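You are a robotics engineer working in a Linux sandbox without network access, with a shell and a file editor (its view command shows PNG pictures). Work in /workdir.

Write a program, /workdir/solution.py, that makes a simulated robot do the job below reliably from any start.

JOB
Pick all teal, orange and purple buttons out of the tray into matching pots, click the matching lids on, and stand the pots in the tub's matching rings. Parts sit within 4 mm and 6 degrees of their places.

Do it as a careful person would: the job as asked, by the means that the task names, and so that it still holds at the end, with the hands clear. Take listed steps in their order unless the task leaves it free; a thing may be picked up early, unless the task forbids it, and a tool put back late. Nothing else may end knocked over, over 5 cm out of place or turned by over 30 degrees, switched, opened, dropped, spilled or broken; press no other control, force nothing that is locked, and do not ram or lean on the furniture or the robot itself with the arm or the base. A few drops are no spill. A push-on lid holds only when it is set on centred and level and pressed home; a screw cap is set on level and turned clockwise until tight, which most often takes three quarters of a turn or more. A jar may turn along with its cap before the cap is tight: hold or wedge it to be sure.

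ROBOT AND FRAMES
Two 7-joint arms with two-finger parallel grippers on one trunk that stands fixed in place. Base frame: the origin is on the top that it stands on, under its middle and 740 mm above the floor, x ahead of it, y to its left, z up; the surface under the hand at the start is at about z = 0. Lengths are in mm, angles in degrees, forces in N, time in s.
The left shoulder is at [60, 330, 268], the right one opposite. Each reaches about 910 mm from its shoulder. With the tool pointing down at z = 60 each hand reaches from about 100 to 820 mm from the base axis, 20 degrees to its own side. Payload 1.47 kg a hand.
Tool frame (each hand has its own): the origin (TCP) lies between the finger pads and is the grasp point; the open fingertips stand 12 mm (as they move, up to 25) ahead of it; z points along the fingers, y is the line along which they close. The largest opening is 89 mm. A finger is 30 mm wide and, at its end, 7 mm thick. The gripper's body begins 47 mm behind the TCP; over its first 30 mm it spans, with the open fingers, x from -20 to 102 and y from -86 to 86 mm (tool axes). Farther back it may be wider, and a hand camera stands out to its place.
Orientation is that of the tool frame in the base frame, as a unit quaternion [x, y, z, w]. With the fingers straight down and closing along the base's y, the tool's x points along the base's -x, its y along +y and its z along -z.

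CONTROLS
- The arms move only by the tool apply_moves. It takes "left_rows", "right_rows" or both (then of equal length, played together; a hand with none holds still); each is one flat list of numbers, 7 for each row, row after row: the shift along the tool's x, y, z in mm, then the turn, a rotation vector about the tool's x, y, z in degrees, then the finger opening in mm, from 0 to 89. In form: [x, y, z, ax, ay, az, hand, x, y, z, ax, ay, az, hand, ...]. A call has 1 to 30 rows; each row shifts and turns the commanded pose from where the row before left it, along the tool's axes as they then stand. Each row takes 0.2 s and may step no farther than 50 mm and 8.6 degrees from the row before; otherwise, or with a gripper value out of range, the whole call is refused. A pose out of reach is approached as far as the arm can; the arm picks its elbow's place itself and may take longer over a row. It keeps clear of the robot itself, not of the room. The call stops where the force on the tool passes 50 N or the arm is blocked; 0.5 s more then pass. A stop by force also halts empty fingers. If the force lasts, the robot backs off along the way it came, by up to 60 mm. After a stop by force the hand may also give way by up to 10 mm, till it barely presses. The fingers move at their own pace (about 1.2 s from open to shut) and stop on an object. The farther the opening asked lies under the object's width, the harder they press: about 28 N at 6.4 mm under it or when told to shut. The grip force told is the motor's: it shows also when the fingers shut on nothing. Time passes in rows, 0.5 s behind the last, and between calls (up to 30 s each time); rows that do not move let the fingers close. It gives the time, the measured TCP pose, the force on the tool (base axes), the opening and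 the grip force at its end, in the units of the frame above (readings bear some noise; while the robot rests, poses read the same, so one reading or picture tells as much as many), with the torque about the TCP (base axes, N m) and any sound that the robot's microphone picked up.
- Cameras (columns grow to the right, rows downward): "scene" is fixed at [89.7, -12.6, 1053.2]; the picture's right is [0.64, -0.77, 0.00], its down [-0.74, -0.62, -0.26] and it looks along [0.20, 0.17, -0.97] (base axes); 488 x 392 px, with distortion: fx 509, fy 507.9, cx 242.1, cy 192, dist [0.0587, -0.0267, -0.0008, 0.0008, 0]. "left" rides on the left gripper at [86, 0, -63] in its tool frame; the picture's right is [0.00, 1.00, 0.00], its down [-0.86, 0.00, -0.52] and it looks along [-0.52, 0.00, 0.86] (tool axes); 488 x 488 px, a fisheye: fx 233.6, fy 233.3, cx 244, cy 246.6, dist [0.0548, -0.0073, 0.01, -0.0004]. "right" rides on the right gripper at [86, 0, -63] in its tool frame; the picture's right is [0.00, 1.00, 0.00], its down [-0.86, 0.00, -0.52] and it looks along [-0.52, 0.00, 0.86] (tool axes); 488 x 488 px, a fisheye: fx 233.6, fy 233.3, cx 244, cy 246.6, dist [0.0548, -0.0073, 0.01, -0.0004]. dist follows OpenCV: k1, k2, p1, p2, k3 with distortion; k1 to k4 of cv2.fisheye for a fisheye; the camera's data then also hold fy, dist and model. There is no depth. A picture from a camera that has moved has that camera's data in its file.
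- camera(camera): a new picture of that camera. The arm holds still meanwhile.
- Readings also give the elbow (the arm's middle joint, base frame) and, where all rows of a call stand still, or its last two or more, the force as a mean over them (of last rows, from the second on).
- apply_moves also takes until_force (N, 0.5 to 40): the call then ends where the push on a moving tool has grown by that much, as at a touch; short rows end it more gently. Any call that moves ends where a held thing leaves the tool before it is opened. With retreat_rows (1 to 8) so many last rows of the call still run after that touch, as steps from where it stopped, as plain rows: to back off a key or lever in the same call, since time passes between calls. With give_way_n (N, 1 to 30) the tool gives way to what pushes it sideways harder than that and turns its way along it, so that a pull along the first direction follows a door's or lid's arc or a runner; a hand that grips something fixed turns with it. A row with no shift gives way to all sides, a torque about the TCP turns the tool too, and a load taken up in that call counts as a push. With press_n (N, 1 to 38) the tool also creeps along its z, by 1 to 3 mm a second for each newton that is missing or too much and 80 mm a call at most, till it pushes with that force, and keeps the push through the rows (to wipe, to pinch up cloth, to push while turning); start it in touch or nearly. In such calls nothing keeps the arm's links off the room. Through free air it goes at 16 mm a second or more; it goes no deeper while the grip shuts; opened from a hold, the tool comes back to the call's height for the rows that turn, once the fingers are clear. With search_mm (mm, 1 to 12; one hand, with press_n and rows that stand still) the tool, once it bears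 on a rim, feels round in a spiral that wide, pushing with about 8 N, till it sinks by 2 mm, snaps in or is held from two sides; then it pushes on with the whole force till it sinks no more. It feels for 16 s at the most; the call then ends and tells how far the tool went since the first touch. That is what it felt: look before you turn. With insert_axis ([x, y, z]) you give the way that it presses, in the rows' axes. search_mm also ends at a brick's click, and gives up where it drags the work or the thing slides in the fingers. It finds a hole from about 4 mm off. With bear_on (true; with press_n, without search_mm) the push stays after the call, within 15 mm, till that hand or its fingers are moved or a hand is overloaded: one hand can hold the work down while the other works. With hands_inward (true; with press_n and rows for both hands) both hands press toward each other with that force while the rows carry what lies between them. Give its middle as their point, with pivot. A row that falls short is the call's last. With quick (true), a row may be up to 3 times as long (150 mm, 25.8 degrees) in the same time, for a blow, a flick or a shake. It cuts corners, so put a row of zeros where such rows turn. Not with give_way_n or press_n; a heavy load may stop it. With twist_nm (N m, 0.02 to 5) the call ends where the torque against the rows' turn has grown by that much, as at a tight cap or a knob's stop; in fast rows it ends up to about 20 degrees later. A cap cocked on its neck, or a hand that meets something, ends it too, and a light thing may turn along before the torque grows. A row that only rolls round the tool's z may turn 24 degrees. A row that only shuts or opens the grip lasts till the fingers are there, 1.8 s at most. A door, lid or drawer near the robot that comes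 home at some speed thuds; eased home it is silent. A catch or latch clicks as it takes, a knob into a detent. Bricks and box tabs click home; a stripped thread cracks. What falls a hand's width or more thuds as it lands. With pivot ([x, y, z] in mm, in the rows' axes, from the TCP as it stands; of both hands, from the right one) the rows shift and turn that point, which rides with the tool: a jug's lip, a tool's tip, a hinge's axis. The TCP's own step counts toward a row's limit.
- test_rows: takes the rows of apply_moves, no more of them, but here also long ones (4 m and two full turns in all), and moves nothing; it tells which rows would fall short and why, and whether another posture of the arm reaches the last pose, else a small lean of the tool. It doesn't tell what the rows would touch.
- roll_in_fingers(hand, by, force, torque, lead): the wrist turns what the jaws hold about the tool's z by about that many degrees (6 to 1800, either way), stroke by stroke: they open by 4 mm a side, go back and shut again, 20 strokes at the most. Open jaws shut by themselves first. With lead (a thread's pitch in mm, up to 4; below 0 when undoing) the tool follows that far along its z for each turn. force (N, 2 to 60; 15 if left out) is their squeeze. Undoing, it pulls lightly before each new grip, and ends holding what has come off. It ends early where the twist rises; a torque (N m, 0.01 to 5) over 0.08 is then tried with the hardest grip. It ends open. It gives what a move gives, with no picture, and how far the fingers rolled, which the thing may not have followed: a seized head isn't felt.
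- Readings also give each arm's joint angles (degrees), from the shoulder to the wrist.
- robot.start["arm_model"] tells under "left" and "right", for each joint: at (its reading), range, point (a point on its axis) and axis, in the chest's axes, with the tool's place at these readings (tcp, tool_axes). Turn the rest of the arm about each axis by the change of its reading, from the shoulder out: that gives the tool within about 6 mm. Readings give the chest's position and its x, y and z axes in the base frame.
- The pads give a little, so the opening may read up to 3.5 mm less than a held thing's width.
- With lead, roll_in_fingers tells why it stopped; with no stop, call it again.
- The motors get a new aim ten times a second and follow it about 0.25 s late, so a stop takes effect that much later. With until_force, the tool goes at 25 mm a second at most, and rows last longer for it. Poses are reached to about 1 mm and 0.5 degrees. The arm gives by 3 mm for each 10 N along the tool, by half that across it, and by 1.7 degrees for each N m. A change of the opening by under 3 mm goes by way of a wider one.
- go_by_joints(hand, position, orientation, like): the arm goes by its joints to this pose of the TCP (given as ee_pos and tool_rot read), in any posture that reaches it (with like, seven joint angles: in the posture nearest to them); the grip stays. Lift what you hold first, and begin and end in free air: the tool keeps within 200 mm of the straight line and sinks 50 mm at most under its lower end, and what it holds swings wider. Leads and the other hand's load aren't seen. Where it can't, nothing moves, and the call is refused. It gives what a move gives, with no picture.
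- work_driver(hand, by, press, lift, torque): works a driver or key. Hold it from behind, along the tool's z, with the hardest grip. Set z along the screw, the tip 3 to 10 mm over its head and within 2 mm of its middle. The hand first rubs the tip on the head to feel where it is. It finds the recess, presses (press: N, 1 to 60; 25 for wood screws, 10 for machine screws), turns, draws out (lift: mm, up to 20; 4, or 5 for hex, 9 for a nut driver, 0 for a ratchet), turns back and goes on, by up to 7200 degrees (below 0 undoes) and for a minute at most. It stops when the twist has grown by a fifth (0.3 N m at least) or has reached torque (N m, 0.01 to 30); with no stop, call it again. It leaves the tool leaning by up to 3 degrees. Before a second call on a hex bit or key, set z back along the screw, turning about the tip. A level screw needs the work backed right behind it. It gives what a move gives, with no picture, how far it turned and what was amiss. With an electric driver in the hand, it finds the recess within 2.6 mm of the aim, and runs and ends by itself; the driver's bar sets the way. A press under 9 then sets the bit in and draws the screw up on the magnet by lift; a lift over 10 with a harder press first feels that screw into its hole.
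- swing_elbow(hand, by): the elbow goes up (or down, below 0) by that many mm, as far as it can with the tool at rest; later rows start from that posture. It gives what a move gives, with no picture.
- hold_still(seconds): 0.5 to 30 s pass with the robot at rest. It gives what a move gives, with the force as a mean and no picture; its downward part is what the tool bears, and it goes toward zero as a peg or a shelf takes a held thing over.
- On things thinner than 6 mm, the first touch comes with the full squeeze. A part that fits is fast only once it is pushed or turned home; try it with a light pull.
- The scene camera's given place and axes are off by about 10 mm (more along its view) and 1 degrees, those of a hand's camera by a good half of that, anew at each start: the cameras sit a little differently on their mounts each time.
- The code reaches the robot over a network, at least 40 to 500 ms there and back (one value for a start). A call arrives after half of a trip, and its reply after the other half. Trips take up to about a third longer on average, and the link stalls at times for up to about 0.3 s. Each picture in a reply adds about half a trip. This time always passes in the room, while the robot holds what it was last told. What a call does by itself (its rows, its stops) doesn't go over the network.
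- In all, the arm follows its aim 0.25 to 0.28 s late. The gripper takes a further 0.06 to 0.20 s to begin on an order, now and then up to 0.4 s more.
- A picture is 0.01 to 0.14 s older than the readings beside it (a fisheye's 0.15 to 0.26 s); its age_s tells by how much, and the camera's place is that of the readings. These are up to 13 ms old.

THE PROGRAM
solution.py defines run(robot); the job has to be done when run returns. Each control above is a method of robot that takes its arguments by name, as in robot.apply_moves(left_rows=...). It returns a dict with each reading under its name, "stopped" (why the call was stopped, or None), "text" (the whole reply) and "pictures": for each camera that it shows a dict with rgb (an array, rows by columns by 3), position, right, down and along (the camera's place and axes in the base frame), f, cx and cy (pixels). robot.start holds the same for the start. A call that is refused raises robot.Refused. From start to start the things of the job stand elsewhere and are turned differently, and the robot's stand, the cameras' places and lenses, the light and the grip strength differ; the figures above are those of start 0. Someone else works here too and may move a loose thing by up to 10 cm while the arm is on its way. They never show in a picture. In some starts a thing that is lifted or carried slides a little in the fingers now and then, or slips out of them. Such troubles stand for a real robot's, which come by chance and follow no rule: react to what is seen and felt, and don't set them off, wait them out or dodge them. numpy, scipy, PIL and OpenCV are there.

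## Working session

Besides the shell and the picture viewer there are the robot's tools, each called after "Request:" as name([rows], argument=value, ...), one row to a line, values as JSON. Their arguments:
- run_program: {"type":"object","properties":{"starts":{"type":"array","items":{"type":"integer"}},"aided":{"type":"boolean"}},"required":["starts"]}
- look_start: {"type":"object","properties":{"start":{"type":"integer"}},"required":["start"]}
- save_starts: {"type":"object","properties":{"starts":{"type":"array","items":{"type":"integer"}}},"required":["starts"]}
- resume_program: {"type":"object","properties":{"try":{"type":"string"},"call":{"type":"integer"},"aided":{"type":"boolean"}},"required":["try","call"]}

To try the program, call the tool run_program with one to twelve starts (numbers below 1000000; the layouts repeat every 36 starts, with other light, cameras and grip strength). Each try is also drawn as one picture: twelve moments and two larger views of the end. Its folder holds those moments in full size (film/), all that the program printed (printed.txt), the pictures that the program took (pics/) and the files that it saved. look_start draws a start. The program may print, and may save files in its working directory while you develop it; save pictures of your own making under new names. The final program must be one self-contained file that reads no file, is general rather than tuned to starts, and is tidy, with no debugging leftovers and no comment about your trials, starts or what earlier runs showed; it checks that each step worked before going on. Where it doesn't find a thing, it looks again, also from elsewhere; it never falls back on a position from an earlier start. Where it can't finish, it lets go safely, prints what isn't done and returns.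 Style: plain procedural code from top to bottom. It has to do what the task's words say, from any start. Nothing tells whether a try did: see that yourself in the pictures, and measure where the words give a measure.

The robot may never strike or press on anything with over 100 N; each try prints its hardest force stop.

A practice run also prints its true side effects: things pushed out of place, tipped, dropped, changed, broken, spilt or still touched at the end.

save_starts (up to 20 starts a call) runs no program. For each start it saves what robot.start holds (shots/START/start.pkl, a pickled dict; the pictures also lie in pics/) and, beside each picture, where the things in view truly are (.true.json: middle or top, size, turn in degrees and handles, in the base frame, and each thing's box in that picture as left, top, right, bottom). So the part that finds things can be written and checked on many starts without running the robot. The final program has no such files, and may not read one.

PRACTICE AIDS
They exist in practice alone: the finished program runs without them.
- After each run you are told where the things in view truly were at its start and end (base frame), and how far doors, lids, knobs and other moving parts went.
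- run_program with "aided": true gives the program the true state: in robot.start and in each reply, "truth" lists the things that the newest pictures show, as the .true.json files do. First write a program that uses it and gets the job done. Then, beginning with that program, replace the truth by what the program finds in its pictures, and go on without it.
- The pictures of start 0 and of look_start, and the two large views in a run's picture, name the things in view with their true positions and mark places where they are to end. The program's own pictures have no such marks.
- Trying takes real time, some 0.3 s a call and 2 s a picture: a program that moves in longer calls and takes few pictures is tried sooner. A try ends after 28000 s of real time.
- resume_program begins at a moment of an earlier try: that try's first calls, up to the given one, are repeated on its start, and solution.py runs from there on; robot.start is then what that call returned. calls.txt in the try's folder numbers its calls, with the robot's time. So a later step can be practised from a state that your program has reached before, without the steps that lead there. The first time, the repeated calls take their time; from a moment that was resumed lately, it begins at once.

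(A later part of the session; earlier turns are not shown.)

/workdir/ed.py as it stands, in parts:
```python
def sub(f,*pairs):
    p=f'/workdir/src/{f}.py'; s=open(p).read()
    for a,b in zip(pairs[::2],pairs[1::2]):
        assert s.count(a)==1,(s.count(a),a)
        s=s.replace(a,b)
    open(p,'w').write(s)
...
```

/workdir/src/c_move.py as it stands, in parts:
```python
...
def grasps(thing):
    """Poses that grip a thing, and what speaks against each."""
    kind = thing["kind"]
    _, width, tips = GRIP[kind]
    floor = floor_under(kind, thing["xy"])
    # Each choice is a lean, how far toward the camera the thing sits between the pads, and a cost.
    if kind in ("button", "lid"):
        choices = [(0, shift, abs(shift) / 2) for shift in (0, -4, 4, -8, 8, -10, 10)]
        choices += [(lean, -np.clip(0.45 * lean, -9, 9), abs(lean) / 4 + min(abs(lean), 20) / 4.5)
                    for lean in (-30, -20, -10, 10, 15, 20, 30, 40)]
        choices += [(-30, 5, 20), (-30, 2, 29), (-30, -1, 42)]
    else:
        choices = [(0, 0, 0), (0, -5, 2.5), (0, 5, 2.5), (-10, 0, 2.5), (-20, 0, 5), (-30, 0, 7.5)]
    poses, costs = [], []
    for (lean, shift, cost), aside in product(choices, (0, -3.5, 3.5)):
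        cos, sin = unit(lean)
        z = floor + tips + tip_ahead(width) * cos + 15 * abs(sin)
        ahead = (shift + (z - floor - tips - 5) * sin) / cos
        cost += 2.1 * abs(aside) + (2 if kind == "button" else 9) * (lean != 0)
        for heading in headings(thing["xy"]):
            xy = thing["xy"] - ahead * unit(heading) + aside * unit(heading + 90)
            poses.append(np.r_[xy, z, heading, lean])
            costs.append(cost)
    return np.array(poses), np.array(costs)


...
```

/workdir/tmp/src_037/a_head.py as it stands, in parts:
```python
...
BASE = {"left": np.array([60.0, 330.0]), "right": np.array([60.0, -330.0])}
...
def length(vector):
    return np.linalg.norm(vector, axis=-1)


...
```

```bash
cd /workdir && for s in 422 458 494 412 448; do echo "== $s"; grep -n -A14 -E "PICK \w+ button button \[1[45]" runs/039_start$s/log.txt | cut -c1-210 | head -60; done
```

```text
== 422
67:89 PICK orange button button [154. 324.]
68-92    . l 11  [310.8, 314.4, 189.7, -3.9, 0.0] w 32.1 Fz -0.5 [-9, -45, 11, 159, 9, 65, -9]  
69-93    . l joints  [309.2, 313.7, 190.2, -4.1, 0.0] w 32.1 Fz -0.5 [3, -44, 0, 160, 0, 64, 0]  
70-95    . l 6  [200.6, 319.8, 88.3, -3.8, -29.9] w 32.1 Fz -0.1 [3, -25, 0, 166, 0, 69, 0]  
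71-95 over [162. 323.  30.  -4. -30.] twist 0.0 room 12.7 margin 7.0
72-95   locate pic 17 orange button fit 1.00 share 0.62 shift [-0.5  0.6]
73-99    . l 7 {'until_force': 4} [178.9, 320.5, 40.0, -3.7, -30.2] w 32.1 Fz -0.4 [3, -19, 0, 172, 0, 57, 0]  
74-100    . l 2 {'until_force': 4} [179.3, 322.1, 41.2, -3.7, -30.0] w 32.1 Fz -0.3 [3, -19, 0, 172, 0, 57, 0]  
75-102    . l 9 {'until_force': 3} [168.0, 322.3, 29.1, -3.6, -29.8] w 32.1 Fz 0.2 [3, -19, 0, 174, 0, 53, 0] stopped in row 9 (left hand): the force on the tool changed by as much as was asked; the commanded p
76-104    . l 7 {'until_force': 5} [159.8, 323.2, 29.0, -3.7, -29.8] w 32.1 Fz -0.1 [3, -21, 0, 176, 0, 54, 0]  
77-106    . l 1  [160.0, 323.3, 29.4, -3.7, -29.8] w 18.4 Fz 1.6 [3, -21, 0, 176, 0, 54, 0]  
78-107    . l 5  [193.4, 320.7, 78.0, -3.7, -29.7] w 18.4 Fz 0.0 [3, -25, 0, 168, 0, 67, 0]  
79-112    . l 19  [551.0, 291.8, 105.6, 106.1, -0.1] w 18.4 Fz -0.4 [2, 13, 2, 121, 0, 44, 111]  
80-112 over [550. 292.  75. 106.   0.] twist 111.0 room 20.0 margin 40.0
81-112   locate pic 18 orange pot fit 1.00 share 1.00 shift [-0.3 -0.8]
== 458
67:104 PICK orange button button [153. 324.]
68-107    . l 10  [310.4, 312.0, 191.5, -3.7, -0.3] w 31.9 Fz 0.3 [-14, -46, 17, 159, 13, 66, -11]  
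69-108    . l joints  [309.4, 314.0, 189.3, -3.9, -0.2] w 31.9 Fz -0.5 [2, -44, 1, 160, 1, 64, -1]  
70-111    . l 6  [201.2, 320.7, 88.7, -3.8, -29.7] w 31.9 Fz 0.8 [1, -26, 2, 166, 0, 69, 0]  
71-111 over [162. 323.  30.  -4. -30.] twist 0.0 room 12.4 margin 6.0
72-111   locate pic 17 orange button fit 1.00 share 0.68 shift [-0.5  0. ]
73-114    . l 7 {'until_force': 4} [177.8, 321.4, 41.1, -3.8, -30.0] w 31.9 Fz 0.5 [1, -20, 2, 172, 1, 57, 0]  
74-117    . l 9 {'until_force': 3} [167.4, 323.5, 29.0, -3.8, -30.0] w 31.9 Fz 0.8 [1, -18, 2, 174, 0, 54, 0] stopped in row 9 (left hand): the force on the tool changed by as much as was asked; the commanded p
75-119    . l 7 {'until_force': 5} [160.5, 324.0, 29.7, -3.8, -30.0] w 31.9 Fz 0.5 [1, -20, 2, 176, 1, 54, 0]  
76-121    . l 1  [160.5, 324.0, 29.6, -3.8, -30.0] w 18.7 Fz -0.6 [1, -20, 2, 176, 1, 54, 0]  
77-123    . l 5  [193.5, 322.6, 77.5, -3.8, -30.0] w 18.7 Fz 0.5 [1, -25, 2, 168, 0, 67, 0]  
78-128    . l 19  [548.2, 292.9, 107.0, 105.8, -0.2] w 18.7 Fz -0.3 [0, 12, 3, 122, -1, 44, 111]  
79-128 over [549. 293.  75. 106.   0.] twist 110.0 room 20.5 margin 41.0
80-128   locate pic 18 orange pot fit 1.00 share 1.00 shift [-0.6  0.2]
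81-131    . l 9 {'until_force': 3} [548.7, 291.1, 71.3, 106.1, -0.1] w 18.7 Fz -0.3 [0, 17, 3, 123, -1, 39, 111]  
== 494
68:86 PICK orange button button [154. 323.]
69-88    . l 10  [308.2, 314.0, 187.5, -3.9, -0.2] w 32.1 Fz 0.2 [-17, -47, 19, 159, 15, 66, -14]  
70-89    . l joints  [309.6, 311.6, 190.0, -4.0, 0.0] w 32.1 Fz 0.5 [1, -44, 2, 160, 1, 64, -1]  
71-91    . l 6  [200.6, 321.2, 86.8, -4.5, -29.9] w 32.1 Fz 0.0 [1, -25, 2, 166, 0, 69, -1]  
72-91 over [162. 323.  30.  -4. -30.] twist 0.0 room 13.0 margin 8.0
73-91   locate pic 17 orange button fit 1.00 share 0.65 shift [-0.9  0.1]
74-94    . l 7 {'until_force': 4} [178.1, 320.2, 41.6, -4.1, -29.9] w 32.1 Fz -0.3 [1, -20, 3, 172, 1, 57, 0]  
75-97    . l 9 {'until_force': 3} [166.7, 322.0, 29.0, -3.9, -29.9] w 32.1 Fz 0.6 [1, -19, 3, 175, 1, 54, 0] stopped in row 9 (left hand): the force on the tool changed by as much as was asked; the commanded po
76-98    . l 7 {'until_force': 5} [158.2, 322.4, 29.1, -4.1, -29.9] w 32.1 Fz -0.5 [1, -21, 3, 176, 1, 54, 0]  
77-100    . l 1  [158.4, 322.3, 29.5, -4.0, -29.9] w 18.7 Fz 1.7 [1, -21, 3, 176, 1, 54, 0]  
78-102    . l 5  [191.3, 320.5, 77.4, -3.9, -29.9] w 18.7 Fz 0.2 [1, -25, 2, 168, 1, 67, 0]  
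79-105    . l 12  [542.7, 297.7, 105.5, -4.4, -0.1] w 18.7 Fz -0.7 [1, 12, 2, 123, 0, 44, 0]  
80-105 over [542. 296.  74.  -4.   0.] twist 0.0 room 15.6 margin 151.0
81-105   locate pic 18 orange pot fit 1.00 share 1.00 shift [-0.4  0.6]
82-107    . l 8 {'until_force': 3} [541.4, 293.2, 71.5, -3.8, -0.1] w 18.7 Fz -0.8 [2, 15, 2, 125, -1, 39, 1]  
== 412
67:91 PICK purple button button [149. 318.]
68-93    . l 8  [307.1, 298.1, 188.8, -7.2, -0.4] w 32.3 Fz 0.1 [-4, -45, 10, 160, 8, 65, -7]  
69-94    . l joints  [308.3, 297.4, 189.9, -7.2, 0.0] w 32.3 Fz -0.9 [7, -44, 0, 160, 0, 64, 0]  
70-96    . l 6  [197.9, 313.3, 88.0, -7.5, -30.0] w 32.3 Fz 0.4 [7, -26, 0, 166, 0, 69, 0]  
71-96 over [161. 317.  30.  -7. -30.] twist 0.0 room 8.1 margin 5.0
72-96   locate pic 17 purple button fit 1.00 share 0.65 shift [-0.5  0.1]
73-99    . l 7 {'until_force': 4} [180.5, 313.0, 42.1, -7.5, -30.0] w 32.3 Fz 0.8 [7, -19, 0, 172, 0, 57, 0]  
74-100    . l 2 {'until_force': 4} [177.8, 315.6, 40.8, -7.5, -30.0] w 32.3 Fz -0.3 [7, -19, 0, 172, 0, 57, 0]  
75-103    . l 9 {'until_force': 3} [166.8, 315.1, 29.3, -7.5, -30.0] w 32.3 Fz 0.8 [7, -18, 0, 174, 0, 53, 0] stopped in row 9 (left hand): the force on the tool changed by as much as was asked; the commanded p
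76-105    . l 7 {'until_force': 5} [158.9, 316.3, 29.0, -7.5, -30.0] w 32.3 Fz 1.3 [7, -20, 0, 176, 0, 54, 0]  
77-106    . l 1  [159.2, 316.3, 29.4, -7.5, -30.0] w 18.9 Fz 1.9 [7, -20, 0, 176, 0, 54, 0]  
78-108    . l 5  [192.5, 312.8, 77.5, -7.5, -30.0] w 18.9 Fz 0.6 [7, -25, 0, 168, 0, 67, 0]  
79-111    . l 11  [188.7, 522.6, 107.9, 55.9, 0.0] w 18.4 Fz -0.1 [-39, -42, -20, 171, -18, 50, 13]  
80-111 over [191. 524.  77.  56.   0.] twist 0.0 room 32.5 margin 31.0
81-111   locate pic 18 purple pot fit 1.00 share 1.00 shift [-0.3  1. ]
--
86:116 PICK purple button button [158. 272.]
87-119    . l 13  [277.5, 204.2, 190.9, -30.5, -0.4] w 31.9 Fz -0.4 [20, -44, 8, 159, 6, 65, -6]  
88-120    . l joints  [274.7, 203.1, 189.8, -30.4, -0.2] w 31.9 Fz -0.4 [29, -44, 0, 160, 0, 64, 0]  
89-123    . l 8  [199.8, 278.8, 89.3, 9.0, -29.8] w 31.9 Fz -0.2 [14, -26, -7, 166, 6, 68, 14]  
90-123 over [161. 273.  30.   9. -30.] twist 39.0 room 17.9 margin 13.0
91-123   locate pic 20 purple button fit 1.00 share 0.88 shift [ 0.6 -0.1]
92-126    . l 7 {'until_force': 4} [180.3, 276.5, 40.3, 9.5, -29.9] w 31.9 Fz 0.4 [15, -19, -7, 172, 8, 55, 12]  
93-128    . l 9 {'until_force': 3} [167.7, 272.5, 29.1, 9.6, -29.9] w 31.9 Fz 0.6 [17, -18, -6, 174, 10, 52, 12] stopped in row 9 (left hand): the force on the tool changed by as much as was asked; the commande
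94-130    . l 7 {'until_force': 5} [160.6, 271.6, 29.8, 9.6, -29.9] w 31.9 Fz -0.7 [17, -20, -6, 176, 10, 52, 13]  
95-132    . l 1  [160.6, 271.6, 29.8, 9.6, -29.9] w 18.8 Fz -0.4 [17, -20, -6, 176, 10, 52, 13]  
96-133    . l 5  [193.1, 276.1, 77.5, 9.6, -29.9] w 18.8 Fz -0.9 [14, -25, -6, 168, 7, 65, 14]  
97-140    . l 27  [186.4, 524.8, 104.9, 178.9, 0.0] w 18.8 Fz 0.1 [-60, -40, 4, 172, 3, 47, 119]  
98-140 over [187. 524.  73. 179.   0.] twist 122.0 room 32.9 margin 28.0
99-140   locate pic 21 purple pot fit 0.98 share 1.00 shift [0.3 1.2]
100-142    . l 8 {'until_force': 3} [185.8, 525.5, 70.8, 178.7, 0.0] w 18.8 Fz -0.6 [-60, -32, 4, 175, 3, 37, 118]  
--
104:144 PICK orange button button [158. 153.]
105-152    . l 30  [198.5, 231.8, 100.8, -25.6, -7.6] w 31.8 Fz 0.2 [34, -51, 0, 177, 1, 62, 7]  
106-154    . l 9  [159.0, 143.3, 96.5, -81.1, -10.0] w 31.8 Fz 0.3 [58, -33, 6, 169, 0, 54, -17]  
107-154 over [158. 154.  28. -81. -10.] twist -20.0 room 20.3 margin 32.0
108-154   locate pic 23 orange button fit 1.00 share 0.97 shift [-0.4  0.9]
109-157    . l 7 {'until_force': 4} [156.8, 155.1, 48.0, -81.1, -10.0] w 31.8 Fz 0.1 [57, -26, 7, 174, 0, 41, -17]  
110-160    . l 9 {'until_force': 3} [157.4, 153.7, 27.5, -81.0, -10.3] w 31.8 Fz 0.8 [56, -19, 7, 174, 0, 34, -16]  
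111-161    . l 1  [157.4, 153.7, 27.5, -81.0, -10.3] w 18.3 Fz 1.1 [56, -19, 7, 174, 0, 34, -16]  
112-163    . l 5  [158.4, 146.6, 86.3, -81.0, -10.1] w 18.3 Fz -0.3 [58, -32, 7, 170, 1, 52, -18]  
113-167    . l 17  [478.0, 354.4, 99.9, 3.3, 0.3] w 18.3 Fz 0.0 [13, 2, -16, 138, 1, 39, 0]  
114-167 over [479. 354.  72.   3.   0.] twist 0.0 room 23.1 margin 151.0
115-167   locate pic 24 orange pot fit 1.00 share 1.00 shift [-0.5  0.9]
116-169    . l 7 {'until_force': 3} [479.0, 354.1, 75.1, 3.3, -0.3] w 18.3 Fz -0.5 [13, 5, -16, 138, 2, 36, -1]  
117-170    . l 3 {'until_force': 4} [479.8, 353.7, 72.0, 3.3, 0.2] w 18.3 Fz 0.4 [13, 6, -16, 138, 3, 35, -2]  
118-172    . l 1  [479.7, 353.7, 71.9, 3.3, 0.2] w 30.2 Fz -0.1 [13, 6, -16, 138, 3, 35, -2]  
--
121:173 PICK teal button button [142. 106.]
122-178    . l 13  [142.0, 105.5, 98.2, -70.0, -0.2] w 32.3 Fz 0.1 [61, -36, 10, 171, 8, 45, -6]  
123-178 over [142. 106.  26. -70.   0.] twist 0.0 room 24.2 margin 27.0
124-178   locate pic 26 teal button fit 1.00 share 0.82 shift [-0.7  1.4]
125-181    . l 7 {'until_force': 4} [139.6, 106.2, 44.8, -69.9, -0.3] w 32.3 Fz 0.4 [61, -23, 11, 174, 9, 28, -5]  
126-184    . l 9 {'until_force': 3} [140.8, 105.4, 26.3, -69.6, 0.1] w 32.3 Fz 0.2 [61, -17, 12, 175, 9, 21, -5]  
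127-185    . l 1  [140.8, 105.4, 26.4, -69.6, 0.1] w 18.8 Fz -0.2 [61, -17, 12, 175, 9, 21, -5]  
128-186    . l 4  [140.0, 105.5, 84.9, -69.6, 0.4] w 18.8 Fz 0.2 [62, -34, 11, 173, 9, 40, -5]  
129-190    . l 11  [385.1, 314.5, 102.3, -3.1, -0.1] w 18.8 Fz 0.7 [12, -15, -9, 156, -4, 39, 3]  
130-190 over [382. 312.  71.  -3.   0.] twist 0.0 room 37.9 margin 116.0
131-190   locate pic 27 teal pot fit 0.99 share 1.00 shift [-0.2  1.3]
132-192    . l 8 {'until_force': 3} [381.2, 309.2, 73.4, -3.1, 0.2] w 18.8 Fz 0.4 [12, -11, -9, 158, -2, 32, 2]  
== 448
66:98 PICK purple button button [148. 318.]
67-100    . l 8  [307.1, 297.9, 188.5, -7.3, -0.1] w 31.8 Fz -1.0 [-24, -50, 28, 159, 23, 69, -21]  
68-102    . l joints  [307.8, 297.2, 189.8, -7.7, -0.1] w 31.8 Fz 0.1 [4, -44, 3, 160, 2, 64, -2]  
69-104    . l 6  [199.2, 310.7, 88.1, -7.2, -30.0] w 31.8 Fz 0.5 [3, -25, 4, 166, 1, 69, -1]  
70-104 over [160. 317.  30.  -8. -30.] twist 0.0 room 8.1 margin 2.0
71-104   locate pic 17 purple button fit 1.00 share 0.62 shift [0.5 0.4]
72-107    . l 7 {'until_force': 4} [177.6, 315.3, 42.0, -7.8, -29.9] w 31.8 Fz -0.4 [3, -20, 4, 172, 1, 57, -1]  
73-108    . l 2 {'until_force': 4} [178.3, 313.7, 41.4, -7.8, -29.8] w 31.8 Fz 0.7 [3, -20, 4, 172, 2, 57, -1]  
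74-111    . l 9 {'until_force': 3} [166.7, 315.1, 29.1, -7.7, -29.9] w 31.5 Fz 1.2 [3, -19, 5, 175, 2, 53, -1] stopped in row 9 (left hand): the force on the tool changed by as much as was asked; the commanded 
75-113    . l 7 {'until_force': 5} [158.8, 315.8, 29.3, -7.7, -29.9] w 31.9 Fz 0.0 [4, -21, 5, 176, 2, 54, -1]  
76-114    . l 1  [159.0, 315.6, 30.1, -7.7, -29.9] w 18.8 Fz -0.5 [4, -21, 5, 176, 2, 54, -1]  
77-116    . l 5  [191.8, 310.6, 77.2, -7.6, -29.7] w 18.8 Fz 0.3 [3, -25, 4, 168, 2, 67, -1]  
78-119    . l 11  [190.2, 524.2, 109.8, 56.3, 0.1] w 18.8 Fz -0.5 [-41, -41, -17, 171, -15, 49, 11]  
79-119 over [189. 524.  77.  56.   0.] twist 0.0 room 34.0 margin 31.0
80-119   locate pic 18 purple pot fit 1.00 share 1.00 shift [0.5 1. ]
--
85:125 PICK purple button button [157. 272.]
86-129    . l 15  [275.2, 203.9, 191.0, -30.9, 0.2] w 31.5 Fz -0.2 [19, -45, 9, 160, 7, 65, -7]  
87-130    . l joints  [273.9, 201.1, 189.8, -30.7, -0.1] w 31.5 Fz -0.5 [29, -44, 1, 160, 1, 64, 0]  
88-133    . l 8  [199.4, 279.8, 88.2, 8.7, -30.0] w 31.5 Fz -0.8 [14, -26, -6, 166, 6, 68, 13]  
89-133 over [160. 272.  30.   9. -30.] twist 39.0 room 17.3 margin 11.0
90-133   locate pic 20 purple button fit 0.96 share 0.94 shift [ 0.8 -0.1]
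91-136    . l 7 {'until_force': 4} [179.2, 275.1, 41.3, 9.0, -29.9] w 31.5 Fz -0.5 [15, -19, -6, 172, 9, 55, 12]  
92-139    . l 9 {'until_force': 3} [167.3, 272.8, 29.2, 9.1, -29.9] w 31.5 Fz 0.0 [16, -18, -5, 174, 10, 52, 12] stopped in row 9 (left hand): the force on the tool changed by as much as was asked; the commande
93-141    . l 7 {'until_force': 5} [160.1, 271.7, 29.1, 9.2, -29.9] w 31.5 Fz -0.6 [17, -20, -5, 176, 10, 52, 13]  
94-143    . l 1  [159.7, 271.4, 29.3, 9.0, -29.9] w 3.3 Fz 0.7 [17, -20, -5, 176, 10, 52, 12]  
95-144    . l 1  [159.7, 271.4, 29.2, 9.0, -29.9] w 32.0 Fz 0.2 [17, -20, -5, 176, 10, 52, 12]  
96-PRINT Looking again: the fingers missed the purple button
97-146    . l 7  [211.6, 280.6, 113.4, 9.3, -30.1] w 32.0 Fz 0.1 [13, -27, -6, 162, 5, 73, 14]  
98-146 SURVEY 2
99-150    . l 14  [414.4, 664.6, 221.4, 83.8, 0.1] w 88.5 Fz -0.5 [-17, 4, -26, 113, 1, 62, 39]  
--
137:190 PICK orange button button [157. 153.]
138-197    . l swing  [258.7, 513.3, 220.1, 264.1, -0.1] w 88.5 Fz -0.7 [-23, -42, -16, 152, -12, 69, -127]  ['left hand out of reach, approached as far as the arm can: row 1']
139-201    . l 13  [161.1, 150.4, 97.1, -81.1, -9.8] w 32.4 Fz 0.1 [17, -52, 52, 167, 37, 66, -48]  
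140-201 over [157. 154.  28. -81. -10.] twist -20.0 room 20.2 margin 31.0
141-202    . l swing  [161.2, 150.5, 97.0, -81.1, -9.7] w 32.4 Fz -0.2 [43, -38, 22, 169, 12, 56, -28]  ['left hand out of reach, approached as far as the arm can: row 1']
142-202   locate pic 36 orange button fit 1.00 share 1.00 shift [0.3 0.9]
143-206    . l 7 {'until_force': 4} [153.3, 150.9, 50.1, -81.5, -10.1] w 32.4 Fz -0.3 [43, -27, 26, 173, 14, 42, -25]  
144-207    . l 3 {'until_force': 4} [156.7, 153.1, 46.8, -81.5, -10.2] w 32.4 Fz 0.1 [43, -26, 26, 173, 13, 41, -26]  
145-210    . l 9 {'until_force': 3} [156.5, 154.1, 28.6, -81.0, -10.1] w 32.4 Fz -0.4 [41, -21, 27, 174, 12, 35, -25]  
146-211    . l 1  [156.5, 154.0, 28.8, -81.0, -10.1] w 18.4 Fz 1.1 [41, -21, 27, 174, 12, 35, -25]  
147-213    . l 5  [157.1, 147.3, 85.1, -81.1, -10.2] w 18.4 Fz -1.1 [44, -35, 24, 170, 13, 52, -26]  
148-217    . l 17  [479.1, 355.2, 104.9, 3.0, -0.0] w 18.4 Fz 0.5 [-6, 1, 3, 137, 0, 41, 0]  
149-217 over [478. 354.  73.   3.   0.] twist 0.0 room 24.3 margin 151.0
150-217   locate pic 37 orange pot fit 1.00 share 1.00 shift [-0.1  0.9]
151-220    . l 8 {'until_force': 3} [476.7, 353.9, 71.2, 3.7, -0.1] w 18.4 Fz 0.1 [-6, 5, 3, 139, 0, 35, 0]  
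--
155:223 PICK teal button button [141. 106.]
156-228    . l 13  [140.4, 105.7, 97.4, -69.9, 0.1] w 32.5 Fz 0.1 [49, -39, 26, 171, 21, 47, -15]  
157-228 over [141. 106.  26. -70.   0.] twist 0.0 room 24.3 margin 26.0
158-228   locate pic 39 teal button fit 1.00 share 0.85 shift [0.3 0.4]
159-232    . l 7 {'until_force': 4} [140.7, 106.3, 43.6, -69.8, -0.0] w 32.5 Fz 0.0 [49, -24, 28, 174, 24, 29, -15]  
160-234    . l 8 {'until_force': 3} [140.9, 106.2, 24.9, -70.3, 0.1] w 32.5 Fz 0.4 [48, -17, 29, 174, 24, 22, -16] stopped in row 8 (left hand): the force on the tool changed by as much as was asked; the comman
161-236    . l 1  [140.9, 106.0, 25.4, -70.3, 0.1] w 19.0 Fz 1.9 [48, -18, 29, 174, 24, 22, -16]  
162-237    . l 4  [139.1, 106.5, 83.6, -70.2, -0.2] w 19.0 Fz 0.2 [49, -36, 26, 172, 22, 43, -15]  
163-241    . l 11  [382.4, 311.6, 101.5, -3.3, 0.3] w 19.0 Fz 0.0 [-3, -16, 6, 156, 3, 39, -2]  
164-241 over [381. 312.  70.  -3.   0.] twist 0.0 room 38.9 margin 114.0
165-241   locate pic 40 teal pot fit 0.99 share 1.00 shift [0.  1.1]
166-243    . l 7 {'until_force': 3} [380.6, 310.8, 72.6, -2.9, -0.2] w 19.0 Fz 0.2 [-3, -11, 7, 158, 2, 33, -1]  
```

```bash
cd /workdir && sed -n 96,137p runs/039_start448/log.txt | grep -E "thing|PRINT|SURVEY" | cut -c1-150; echo; grep -n -B16 -A2 "PRINT Looking" runs/039_start422/log.txt | cut -c1-200; grep -A45 "PRINT Looking" runs/039_start422/log.txt | grep thing;  echo; grep -n -B22 -A2 "PRINT Looking" runs/039_start418/log.txt | cut -c1-200; echo;  grep -n -B14 -A2 "PRINT Looking" runs/039_start431/log.txt | cut -c1-200
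```

```text
PRINT Looking again: the fingers missed the purple button
146 SURVEY 2
190    thing teal lid [ 285. -157.] 1.00 
190    thing orange lid [ 447. -161.] 1.00 
190    thing purple lid [438. -57.] 1.00 
190    thing teal pot [374. 305.] 0.98 
190    thing orange pot [475. 347.] 1.00 
190    thing purple pot [183. 519.] 0.92 
190    thing teal button [372. -56.] 1.00 
190    thing teal button [442. 281.] 1.00 
190    thing teal button [315.  13.] 0.99 
190    thing teal button [141. 106.] 0.99 
190    thing orange button [147.  57.] 1.00 
190    thing orange button [122.  13.] 1.00 
190    thing orange button [157. 153.] 0.99 
190    thing orange button [248. -45.] 0.94 
190    thing purple button [340. 112.] 1.00 
190    thing purple button [235. 316.] 1.00 
190    thing pink button [248. 206.] 1.00 
190    thing pink button [289.  75.] 1.00 
190    thing black button [288. 119.] 0.99 
190    thing black button [333. 164.] 0.97 

213-303    . l 13  [359.7, 335.0, 102.8, -29.5, 0.0] w 18.3 Fz 0.1 [-4, -21, 3, 160, 2, 40, -32]  
214-303 over [363. 333.  72. -29.   0.] twist -30.0 room 32.4 margin 97.0
215-303   locate pic 42 teal pot fit 0.96 share 0.99 shift [-1.   0.1]
216-305    . l 8 {'until_force': 3} [365.5, 330.9, 72.4, -29.4, 0.0] w 18.3 Fz 0.4 [-4, -14, 4, 161, 2, 32, -30]  
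217-306    . l 3 {'until_force': 4} [363.0, 333.3, 71.6, -29.3, 0.0] w 18.3 Fz -0.1 [-4, -14, 4, 162, 1, 32, -31]  
218-308    . l 1  [363.0, 333.3, 71.6, -29.3, 0.0] w 30.6 Fz 0.3 [-4, -14, 4, 162, 1, 32, -31]  
219-309    . l 3  [363.1, 333.1, 118.2, -29.3, 0.1] w 30.6 Fz -0.3 [-4, -23, 3, 159, 2, 43, -31]  
220-309   locate pic 43 teal pot fit 0.96 share 0.99 shift [-0.3 -0.6]
221-309 PICK teal button button [479. -47.]
222-315    . l 17  [477.4, -45.2, 94.4, 218.3, 0.1] w 32.5 Fz -0.3 [23, 27, 20, 104, -12, 50, -91]  
223-315 over [ 479.  -47.   26. -142.    0.] twist -100.0 room 12.9 margin 51.0
224-315   locate pic 44 teal button fit 1.00 share 0.82 shift [-1.3  1.5]
225-318    . l 6 {'until_force': 4} [479.9, -44.3, 45.0, 217.9, 0.1] w 32.5 Fz 1.0 [24, 33, 19, 105, -14, 44, -90]  
226-320    . l 9 {'until_force': 3} [480.1, -46.2, 26.5, 218.0, -0.4] w 32.5 Fz -0.5 [25, 35, 18, 105, -16, 42, -89]  
227-322    . l 1  [480.2, -46.1, 26.5, 218.0, -0.4] w 3.2 Fz 0.8 [25, 35, 18, 105, -16, 42, -89]  
228-323    . l 1  [480.2, -46.1, 26.5, 218.0, -0.4] w 31.8 Fz 0.0 [25, 35, 18, 105, -16, 42, -89]  
229:PRINT Looking again: the fingers missed the teal button
230-325    . l 6  [478.5, -45.0, 130.9, 218.0, -0.4] w 31.8 Fz 0.3 [22, 24, 22, 102, -11, 54, -92]  
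231-325 SURVEY 2
370    thing teal lid [285. -58.] 0.93 
370    thing orange lid [ 307. -169.] 1.00 
370    thing purple lid [ 467. -146.] 1.00 
370    thing teal pot [370. 343.] 0.98 
370    thing orange pot [541. 290.] 0.94 
370    thing purple pot [424. 289.] 0.98 
370    thing teal button [393. -31.] 1.00 
370    thing orange button [ 373. -149.] 1.00 
370    thing pink button [249. 207.] 1.00 
370    thing pink button [289.  75.] 1.00 
370    thing black button [287. 119.] 0.98 
370    thing black button [331. 164.] 0.96 

138-212    . l 12  [128.1, 26.7, 96.7, -7.3, -0.1] w 32.0 Fz 0.4 [67, -18, 10, 159, 5, 38, 65]  
139-212 over [130.  27.  26.  -7.   0.] twist 70.0 room 20.6 margin 81.0
140-212   locate pic 29 purple button fit 1.00 share 1.00 shift [-0.9  0.2]
141-215    . l 7 {'until_force': 4} [129.6, 27.3, 44.5, -6.7, 0.2] w 32.0 Fz -0.3 [65, -7, 12, 161, 3, 26, 68]  
142-218    . l 9 {'until_force': 3} [129.8, 27.5, 26.3, -7.2, -0.2] w 32.0 Fz 0.4 [65, -3, 12, 161, 2, 21, 68]  
143-220    . l 1  [129.7, 27.5, 26.3, -7.2, -0.2] w 18.7 Fz -0.3 [65, -3, 12, 161, 2, 21, 68]  
144-221    . l 4  [129.6, 27.6, 84.1, -7.2, -0.2] w 18.7 Fz 0.0 [65, -15, 12, 159, 5, 35, 65]  
145-226    . l 16  [272.3, 393.9, 102.6, 86.6, -0.1] w 18.7 Fz -0.1 [-3, -44, -16, 174, -15, 50, 80]  
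146-226 over [273. 394.  71.  87.   0.] twist 70.0 room 32.1 margin 19.0
147-226   locate pic 30 purple pot fit 1.00 share 1.00 shift [-0.3  0.3]
148-228    . l 8 {'until_force': 3} [272.7, 393.8, 72.2, 86.5, -0.1] w 18.7 Fz 0.7 [-4, -37, -18, 176, -16, 40, 80]  
149-230    . l 1  [272.6, 393.8, 72.2, 87.0, -0.1] w 30.6 Fz 0.1 [-4, -37, -17, 176, -16, 40, 81]  
150-231    . l 3  [272.1, 393.7, 117.1, 87.0, -0.2] w 30.6 Fz -0.3 [-4, -47, -15, 173, -13, 53, 80]  
151-231   locate pic 31 purple pot fit 1.00 share 1.00 shift [0.7 0.2]
152-231 PICK purple button button [232.  69.]
153-237    . l 9  [270.2, 106.4, 88.9, 43.0, -30.0] w 32.4 Fz 0.0 [50, -9, -20, 154, 33, 49, 48]  
154-237 over [243.  79.  34.  43. -30.] twist 97.0 room 0.4 margin 54.0
155-237   locate pic 32 purple button fit 1.00 share 0.74 shift [1.  0.9]
156-240    . l 6 {'until_force': 4} [254.3, 89.1, 49.3, 43.5, -30.0] w 32.4 Fz -0.4 [54, -2, -18, 155, 45, 42, 41]  
157-241    . l 2 {'until_force': 4} [253.9, 88.3, 47.4, 43.0, -30.0] w 32.4 Fz -0.4 [54, -2, -18, 155, 45, 42, 40]  
158-244    . l 9 {'until_force': 3} [243.2, 79.7, 35.0, 43.5, -30.0] w 32.4 Fz -0.1 [55, 0, -16, 155, 50, 40, 39]  
159-246    . l 1  [243.2, 79.7, 35.1, 43.5, -29.9] w 2.5 Fz 0.4 [55, 0, -16, 155, 50, 40, 39] stopped in row 1 (left hand): the held thing left the tool; the commanded pose is now the measured one ['s
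160:PRINT Looking again: the arm was stopped: stopped in row 1 (left hand): the held thing left the tool; the commanded pose is now the measured one
161-248    . l 6  [280.6, 115.3, 115.2, 43.6, -29.9] w 2.5 Fz 0.7 [47, -13, -20, 152, 29, 54, 51]  
162-248 SURVEY 2

117-176    . l 8 {'until_force': 3} [284.7, 336.0, 71.0, 22.5, 0.0] w 18.6 Fz 0.5 [-3, -34, 3, 176, 2, 38, 19]  
118-177    . l 1  [284.7, 336.0, 71.0, 22.5, 0.0] w 30.5 Fz 0.0 [-3, -35, 3, 176, 2, 38, 19]  
119-178    . l 3  [283.9, 337.1, 118.1, 22.5, 0.0] w 30.5 Fz 1.2 [-4, -45, 2, 172, 2, 52, 18]  
120-178   locate pic 25 purple pot fit 0.94 share 0.99 shift [ 0.5 -0.3]
121-178 DRAW OUT teal button [255. 254.]
122-183    . l 11  [255.9, 249.8, 107.7, 88.6, 10.1] w 2.9 Fz -0.4 [-2, -50, 39, 171, 23, 58, 99]  
123-183 over [255. 259.  41.  89.  10.] twist 109.0 room 2.1 margin 15.0
124-184    . l swing  [256.0, 249.9, 107.9, 88.6, 10.1] w 2.9 Fz -0.2 [28, -41, 1, 172, -9, 54, 124]  ['left hand out of reach, approached as far as the arm can: row 1']
125-184   locate pic 26 teal button fit 1.00 share 0.74 shift [1.  0.4]
126-188    . l 7 {'until_force': 4} [255.6, 260.0, 50.3, 88.6, 10.1] w 2.9 Fz 0.1 [24, -29, 2, 177, -13, 37, 125]  
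127-190    . l 2 {'until_force': 4} [255.4, 259.8, 48.7, 89.1, 10.4] w 2.9 Fz -0.3 [24, -29, 3, 177, -13, 36, 126]  
128-191    . l 6 {'until_force': 3} [255.9, 259.7, 40.6, 88.6, 10.1] w 2.9 Fz -0.4 [23, -26, 3, 177, -13, 33, 126] stopped in row 5 (left hand): the force on the tool changed by as much as was asked; 
129-194    . l 10 {'press_n': 4} [252.2, 286.3, 40.8, 88.6, 9.8] w 0.2 Fz 3.9 [19, -30, 0, 180, -16, 34, 121]  
130-195    . l 5  [251.6, 286.4, 53.7, 88.6, 9.9] w 2.8 Fz -0.6 [20, -35, 0, 180, -14, 39, 120] stopped in row 3 (left hand): the held thing left the tool; the commanded pose is now the measured one [
131:PRINT Looking again: the arm was stopped: stopped in row 3 (left hand): the held thing left the tool; the commanded pose is now the measured one
132-197    . l 6  [250.1, 276.2, 130.5, 88.6, 9.8] w 2.8 Fz 0.9 [24, -51, 1, 173, -9, 62, 118]  
133-197 SURVEY 2
```

View /workdir/runs/039_start448/film.png

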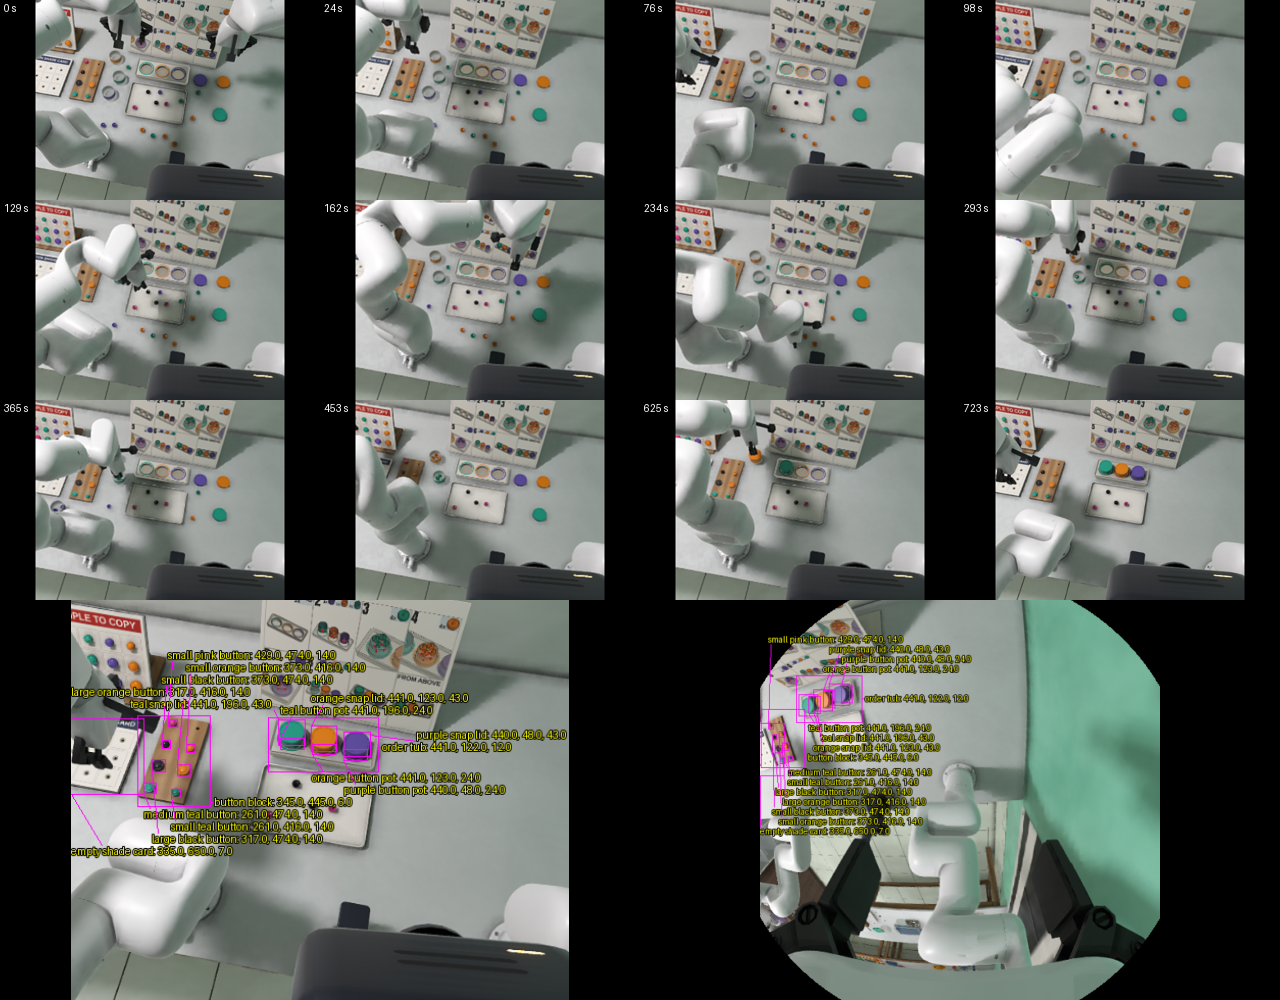

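```bash
cd /workdir && grep -n -E "thing purple button|thing (pink|black)|tray|PICK|DRAW|SET DOWN|PRINT|refused| over " runs/039_start418/log.txt | cut -c1-170 | sed -n 1,90p
```

```text
30:57 tray [289.  171.5] (np.float32(0.081823364), np.float64(0.0))
45:57    thing purple button [232.  69.] 1.00 
46:57    thing purple button [149. 281.] 1.00 
47:57    thing purple button [130.  27.] 1.00 
48:57    thing pink button [289. 125.] 1.00 
49:57    thing pink button [248. 257.] 0.97 
50:57    thing black button [332. 215.] 0.98 
51:57    thing black button [287. 170.] 0.98 
52:57 PICK purple pot pot [271. 384.]
55:80 over [ 271.  384.   38. -116.    0.] twist -130.0 room 19.1 margin 7.0
61:89 SET DOWN pot [280. 386.]
63:92 over [280. 386.  38. -66.   0.] twist -80.0 room 18.4 margin 16.0
68:100 PICK purple button button [149. 281.]
72:107 over [152. 279.  30. -39. -30.] twist -10.0 room 10.4 margin 15.0
80:122 over [279. 393.  72.   6.   0.] twist -10.0 room 25.0 margin 24.0
86:127 PICK orange button button [194. 354.]
89:131 refused [[308.0, 354.0, 139.0, 59.0, 20.0], [201.0, 314.0, 88.0, 100.0, 40.0]] left hand would fall short: row 9, 10, 11, 12 (row 9: the arm would meet the robot's
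90:131 refused [[308.0, 354.0, 190.0, 59.0, 20.0], [201.0, 314.0, 190.0, 100.0, 40.0], [201.0, 314.0, 88.0, 100.0, 40.0]] left hand would fall short: row 12, 13, 14, 15 (
92:137 over [197. 351.  30. 130.  30.] twist 121.0 room 8.7 margin 22.0
100:151 over [476. 412.  75. 110.   0.] twist 99.0 room 25.6 margin 52.0
106:157 PICK orange button button [244. 174.]
108:164 over [244. 174.  30.  -0.   0.] twist 40.0 room 16.8 margin 29.0
115:176 over [465. 404.  71.  50.   0.] twist 40.0 room 21.9 margin 111.0
121:181 PICK teal button button [174. 106.]
123:187 over [174. 106.  26.  -3.   0.] twist 60.0 room 17.3 margin 39.0
131:200 over [369. 365.  71.  66.   0.] twist 60.0 room 33.9 margin 91.0
137:206 PICK purple button button [130.  27.]
139:212 over [130.  27.  26.  -7.   0.] twist 70.0 room 20.6 margin 81.0
146:226 over [273. 394.  71.  87.   0.] twist 70.0 room 32.1 margin 19.0
152:231 PICK purple button button [232.  69.]
154:237 over [243.  79.  34.  43. -30.] twist 97.0 room 0.4 margin 54.0
160:PRINT Looking again: the arm was stopped: stopped in row 1 (left hand): the held thing left the tool; the commanded pose is now the measured one
189:290    thing purple button [223.  67.] 1.00 
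190:290    thing pink button [289. 125.] 1.00 
191:290    thing pink button [248. 255.] 0.98 
192:290    thing black button [288. 169.] 0.96 
193:290    thing black button [331. 214.] 0.96 
194:290 PICK teal button button [327. 110.]
197:301 over [327. 110.  30.  -9.   0.] twist 30.0 room 15.9 margin 121.0
206:316 over [354. 365.  71.  37.   0.] twist 30.0 room 21.5 margin 90.0
212:322 PICK orange button button [276.   0.]
214:328 over [276.   0.  26. -67.   0.] twist -10.0 room 21.2 margin 141.0
221:341 over [464. 389.  71.  18.   0.] twist 10.0 room 22.0 margin 141.0
227:347 PICK orange button button [340.  23.]
229:353 over [340.  23.  26. -88.   0.] twist -40.0 room 7.4 margin 111.0
236:366 over [479. 389.  72. -52.   0.] twist -60.0 room 27.8 margin 91.0
242:372 PICK teal button button [487. 323.]
244:376 over [483. 330.  26. -61.   0.] twist -61.0 room 7.2 margin 90.0
251:387 over [350. 357.  71. -56.   0.] twist -61.0 room 24.0 margin 85.0
257:393 PICK teal button button [357. -44.]
259:399 over [ 357.  -44.   26. -112.    0.] twist -60.0 room 20.3 margin 91.0
267:413 over [369. 351.  72. -56.   0.] twist -60.0 room 30.8 margin 91.0
273:419 DRAW OUT purple button [223.  67.]
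275:424 over [231.  67.  44.   2.   0.] twist 59.0 room 3.8 margin 92.0
282:436 PICK purple button button [244.  82.]
284:439 over [244.  82.  30.  -3.   0.] twist 50.0 room 8.0 margin 97.0
291:451 over [274. 380.  72.  63.   0.] twist 50.0 room 32.0 margin 17.0
324:504    thing pink button [289. 124.] 1.00 
325:504    thing pink button [248. 255.] 0.95 
326:504    thing black button [287. 169.] 0.98 
327:504    thing black button [331. 213.] 0.97 
328:504 PICK teal lid lid [ 271. -101.]
331:516 over [ 271. -101.   23. -164.    0.] twist -100.0 room 60.0 margin 51.0
338:530 over [361. 359.  58. -55.   0.] twist -60.0 room 24.9 margin 91.0
349:541 PICK orange lid lid [134. 186.]
353:548 over [133. 188.  27. -73. -20.] twist -10.0 room 19.4 margin 36.0
360:559 SET DOWN lid [190. 518.]
362:564 over [188. 517.  26.  35. -20.] twist -20.0 room 8.9 margin 100.0
367:572 PICK orange lid lid [190. 518.]
369:575 over [190. 518.  23.  15.   0.] twist -40.0 room 21.4 margin 17.0
377:592 over [472. 396.  57. -51.   0.] twist -60.0 room 25.0 margin 91.0
389:604 PICK purple lid lid [435. -23.]
391:610 over [ 435.  -23.   23. -103.    0.] twist -60.0 room 38.2 margin 91.0
399:624 over [281. 388.  58. -66.   0.] twist -80.0 room 18.7 margin 21.0
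410:636 PICK teal pot closed [364. 358.]
412:639 over [364. 358.  50. -55.   0.] twist -60.0 room 24.6 margin 91.0
419:650 over [442. 244.  53. -73.   0.] twist -60.0 room 7.7 margin 91.0
428:659 PICK orange pot closed [474. 397.]
430:662 over [474. 397.  50. -61.   0.] twist -70.0 room 26.0 margin 81.0
437:676 over [440. 170.  54. -93.   0.] twist -70.0 room 8.5 margin 81.0
447:685 PICK purple pot closed [285. 388.]
449:689 over [285. 388.  50. -66.   0.] twist -80.0 room 23.4 margin 23.0
456:703 over [ 438.   96.   53. -112.    0.] twist -80.0 room 7.8 margin 71.0
487:761    thing pink button [289. 125.] 1.00 
488:761    thing pink button [248. 255.] 0.97 
489:761    thing black button [288. 169.] 0.97 
490:761    thing black button [332. 213.] 0.96 
491:PRINT Done.
```

```bash
cd /workdir && cat tmp/u26.py; grep -h -E "DRAW OUT" runs/03[6-9]_start*/log.txt -H | cut -c1-100
```

```text
exec(open('/workdir/tmp/u22.py').read().split("def job")[0])
for L in range(36):
    world.clear(); world.update(pickle.load(open(f'/workdir/tmp/ws_{lay[L]}.pkl','rb'))); world['failed']=[]; o=''
    for t in loose_buttons()+things('lid'):
        b=blockers(t); r=length(t['xy']-BASE['left'])
        if b is None: o+=' %s(%d,%d) NONE'%(t['kind'][0],*t['xy'])
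        elif b or r<105:
            p=next(feasible(*grasps(t),t['kind'],70,obstacles(t,*b)),None)
            o+=' %sL%.0f<%s>[%d tw%d off%.0f m%.0f r%.0f]'%(t['kind'][0],r,''.join(x['kind'][0] for x in b),p[4],twist(p),length(p[:2]-t['xy']),reach_margin(p,32),world['last'][1])
        if t['kind']=='button': world['things']=[u for u in world['things'] if u is not t]
    if o: print(L,o)
runs/036_start143/log.txt:155 DRAW OUT teal button [254. 253.]
runs/036_start143/log.txt:376 DRAW OUT teal button [254. 253.]
runs/036_start143/log.txt:448 DRAW OUT teal button [255. 253.]
runs/036_start143/log.txt:516 DRAW OUT teal button [256. 254.]
runs/037_start143/log.txt:158 DRAW OUT teal button [254. 253.]
runs/037_start346/log.txt:211 DRAW OUT purple button [232.  70.]
runs/037_start62/log.txt:455 DRAW OUT orange button [154. 323.]
runs/037_start62/log.txt:586 DRAW OUT orange button [154. 322.]
runs/037_start62/log.txt:725 DRAW OUT orange button [154. 323.]
runs/037_start62/log.txt:858 DRAW OUT orange button [154. 323.]
runs/037_start62/log.txt:992 DRAW OUT orange button [154. 323.]
runs/038_start395/log.txt:195 DRAW OUT teal button [254. 254.]
runs/039_start409/log.txt:232 DRAW OUT orange button [350.  11.]
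runs/039_start418/log.txt:419 DRAW OUT purple button [223.  67.]
runs/039_start426/log.txt:231 DRAW OUT orange button [357.  14.]
runs/039_start431/log.txt:178 DRAW OUT teal button [255. 254.]
```

```bash
cd /workdir && cp -r src tmp/src_039 && python3 tmp/u26.py > tmp/u26_a.txt 2>&1; cat > tmp/e6.py <<'EOF'
from ed import *
sub('src/c_move.py','''        choices += [(-30, 5, 20), (-30, 2, 29), (-30, -1, 42)]
''','''        if length(thing["xy"] - BASE["left"]) < 130:
            # So close to its base, the arm may only get the corners of the pads to the thing.
            choices += [(-30, 5, 20), (-30, 2, 29), (-30, -1, 42)]
''')
EOF
PYTHONPATH=. python3 tmp/e6.py && python3 build.py && python3 tmp/u26.py > tmp/u26_b.txt 2>&1; cat tmp/u26_a.txt; echo; diff tmp/u26_a.txt tmp/u26_b.txt
```

```text
13  b(351,10) NONE
16  bL89<p>[-30 tw0 off12 m3 r7]
22  bL101<>[-30 tw0 off4 m14 r7]
26  bL95<p>[-30 tw0 off8 m9 r13]
30  b(357,14) NONE
31  bL95<>[-30 tw-9 off4 m17 r8]
35  b(254,252) NONE
Traceback (most recent call last):
  File "/workdir/tmp/e6.py", line 2, in <module>
    sub('src/c_move.py','''        choices += [(-30, 5, 20), (-30, 2, 29), (-30, -1, 42)]
    ~~~^^^^^^^^^^^^^^^^^^^^^^^^^^^^^^^^^^^^^^^^^^^^^^^^^^^^^^^^^^^^^^^^^^^^^^^^^^^^^^^^^^
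  File "/workdir/ed.py", line 2, in sub
    p=f'/workdir/src/{f}.py'; s=open(p).read()
                                ~~~~^^^
FileNotFoundError: [Errno 2] No such file or directory: '/workdir/src/src/c_move.py.py'
diff: tmp/u26_b.txt: No such file or directory
```

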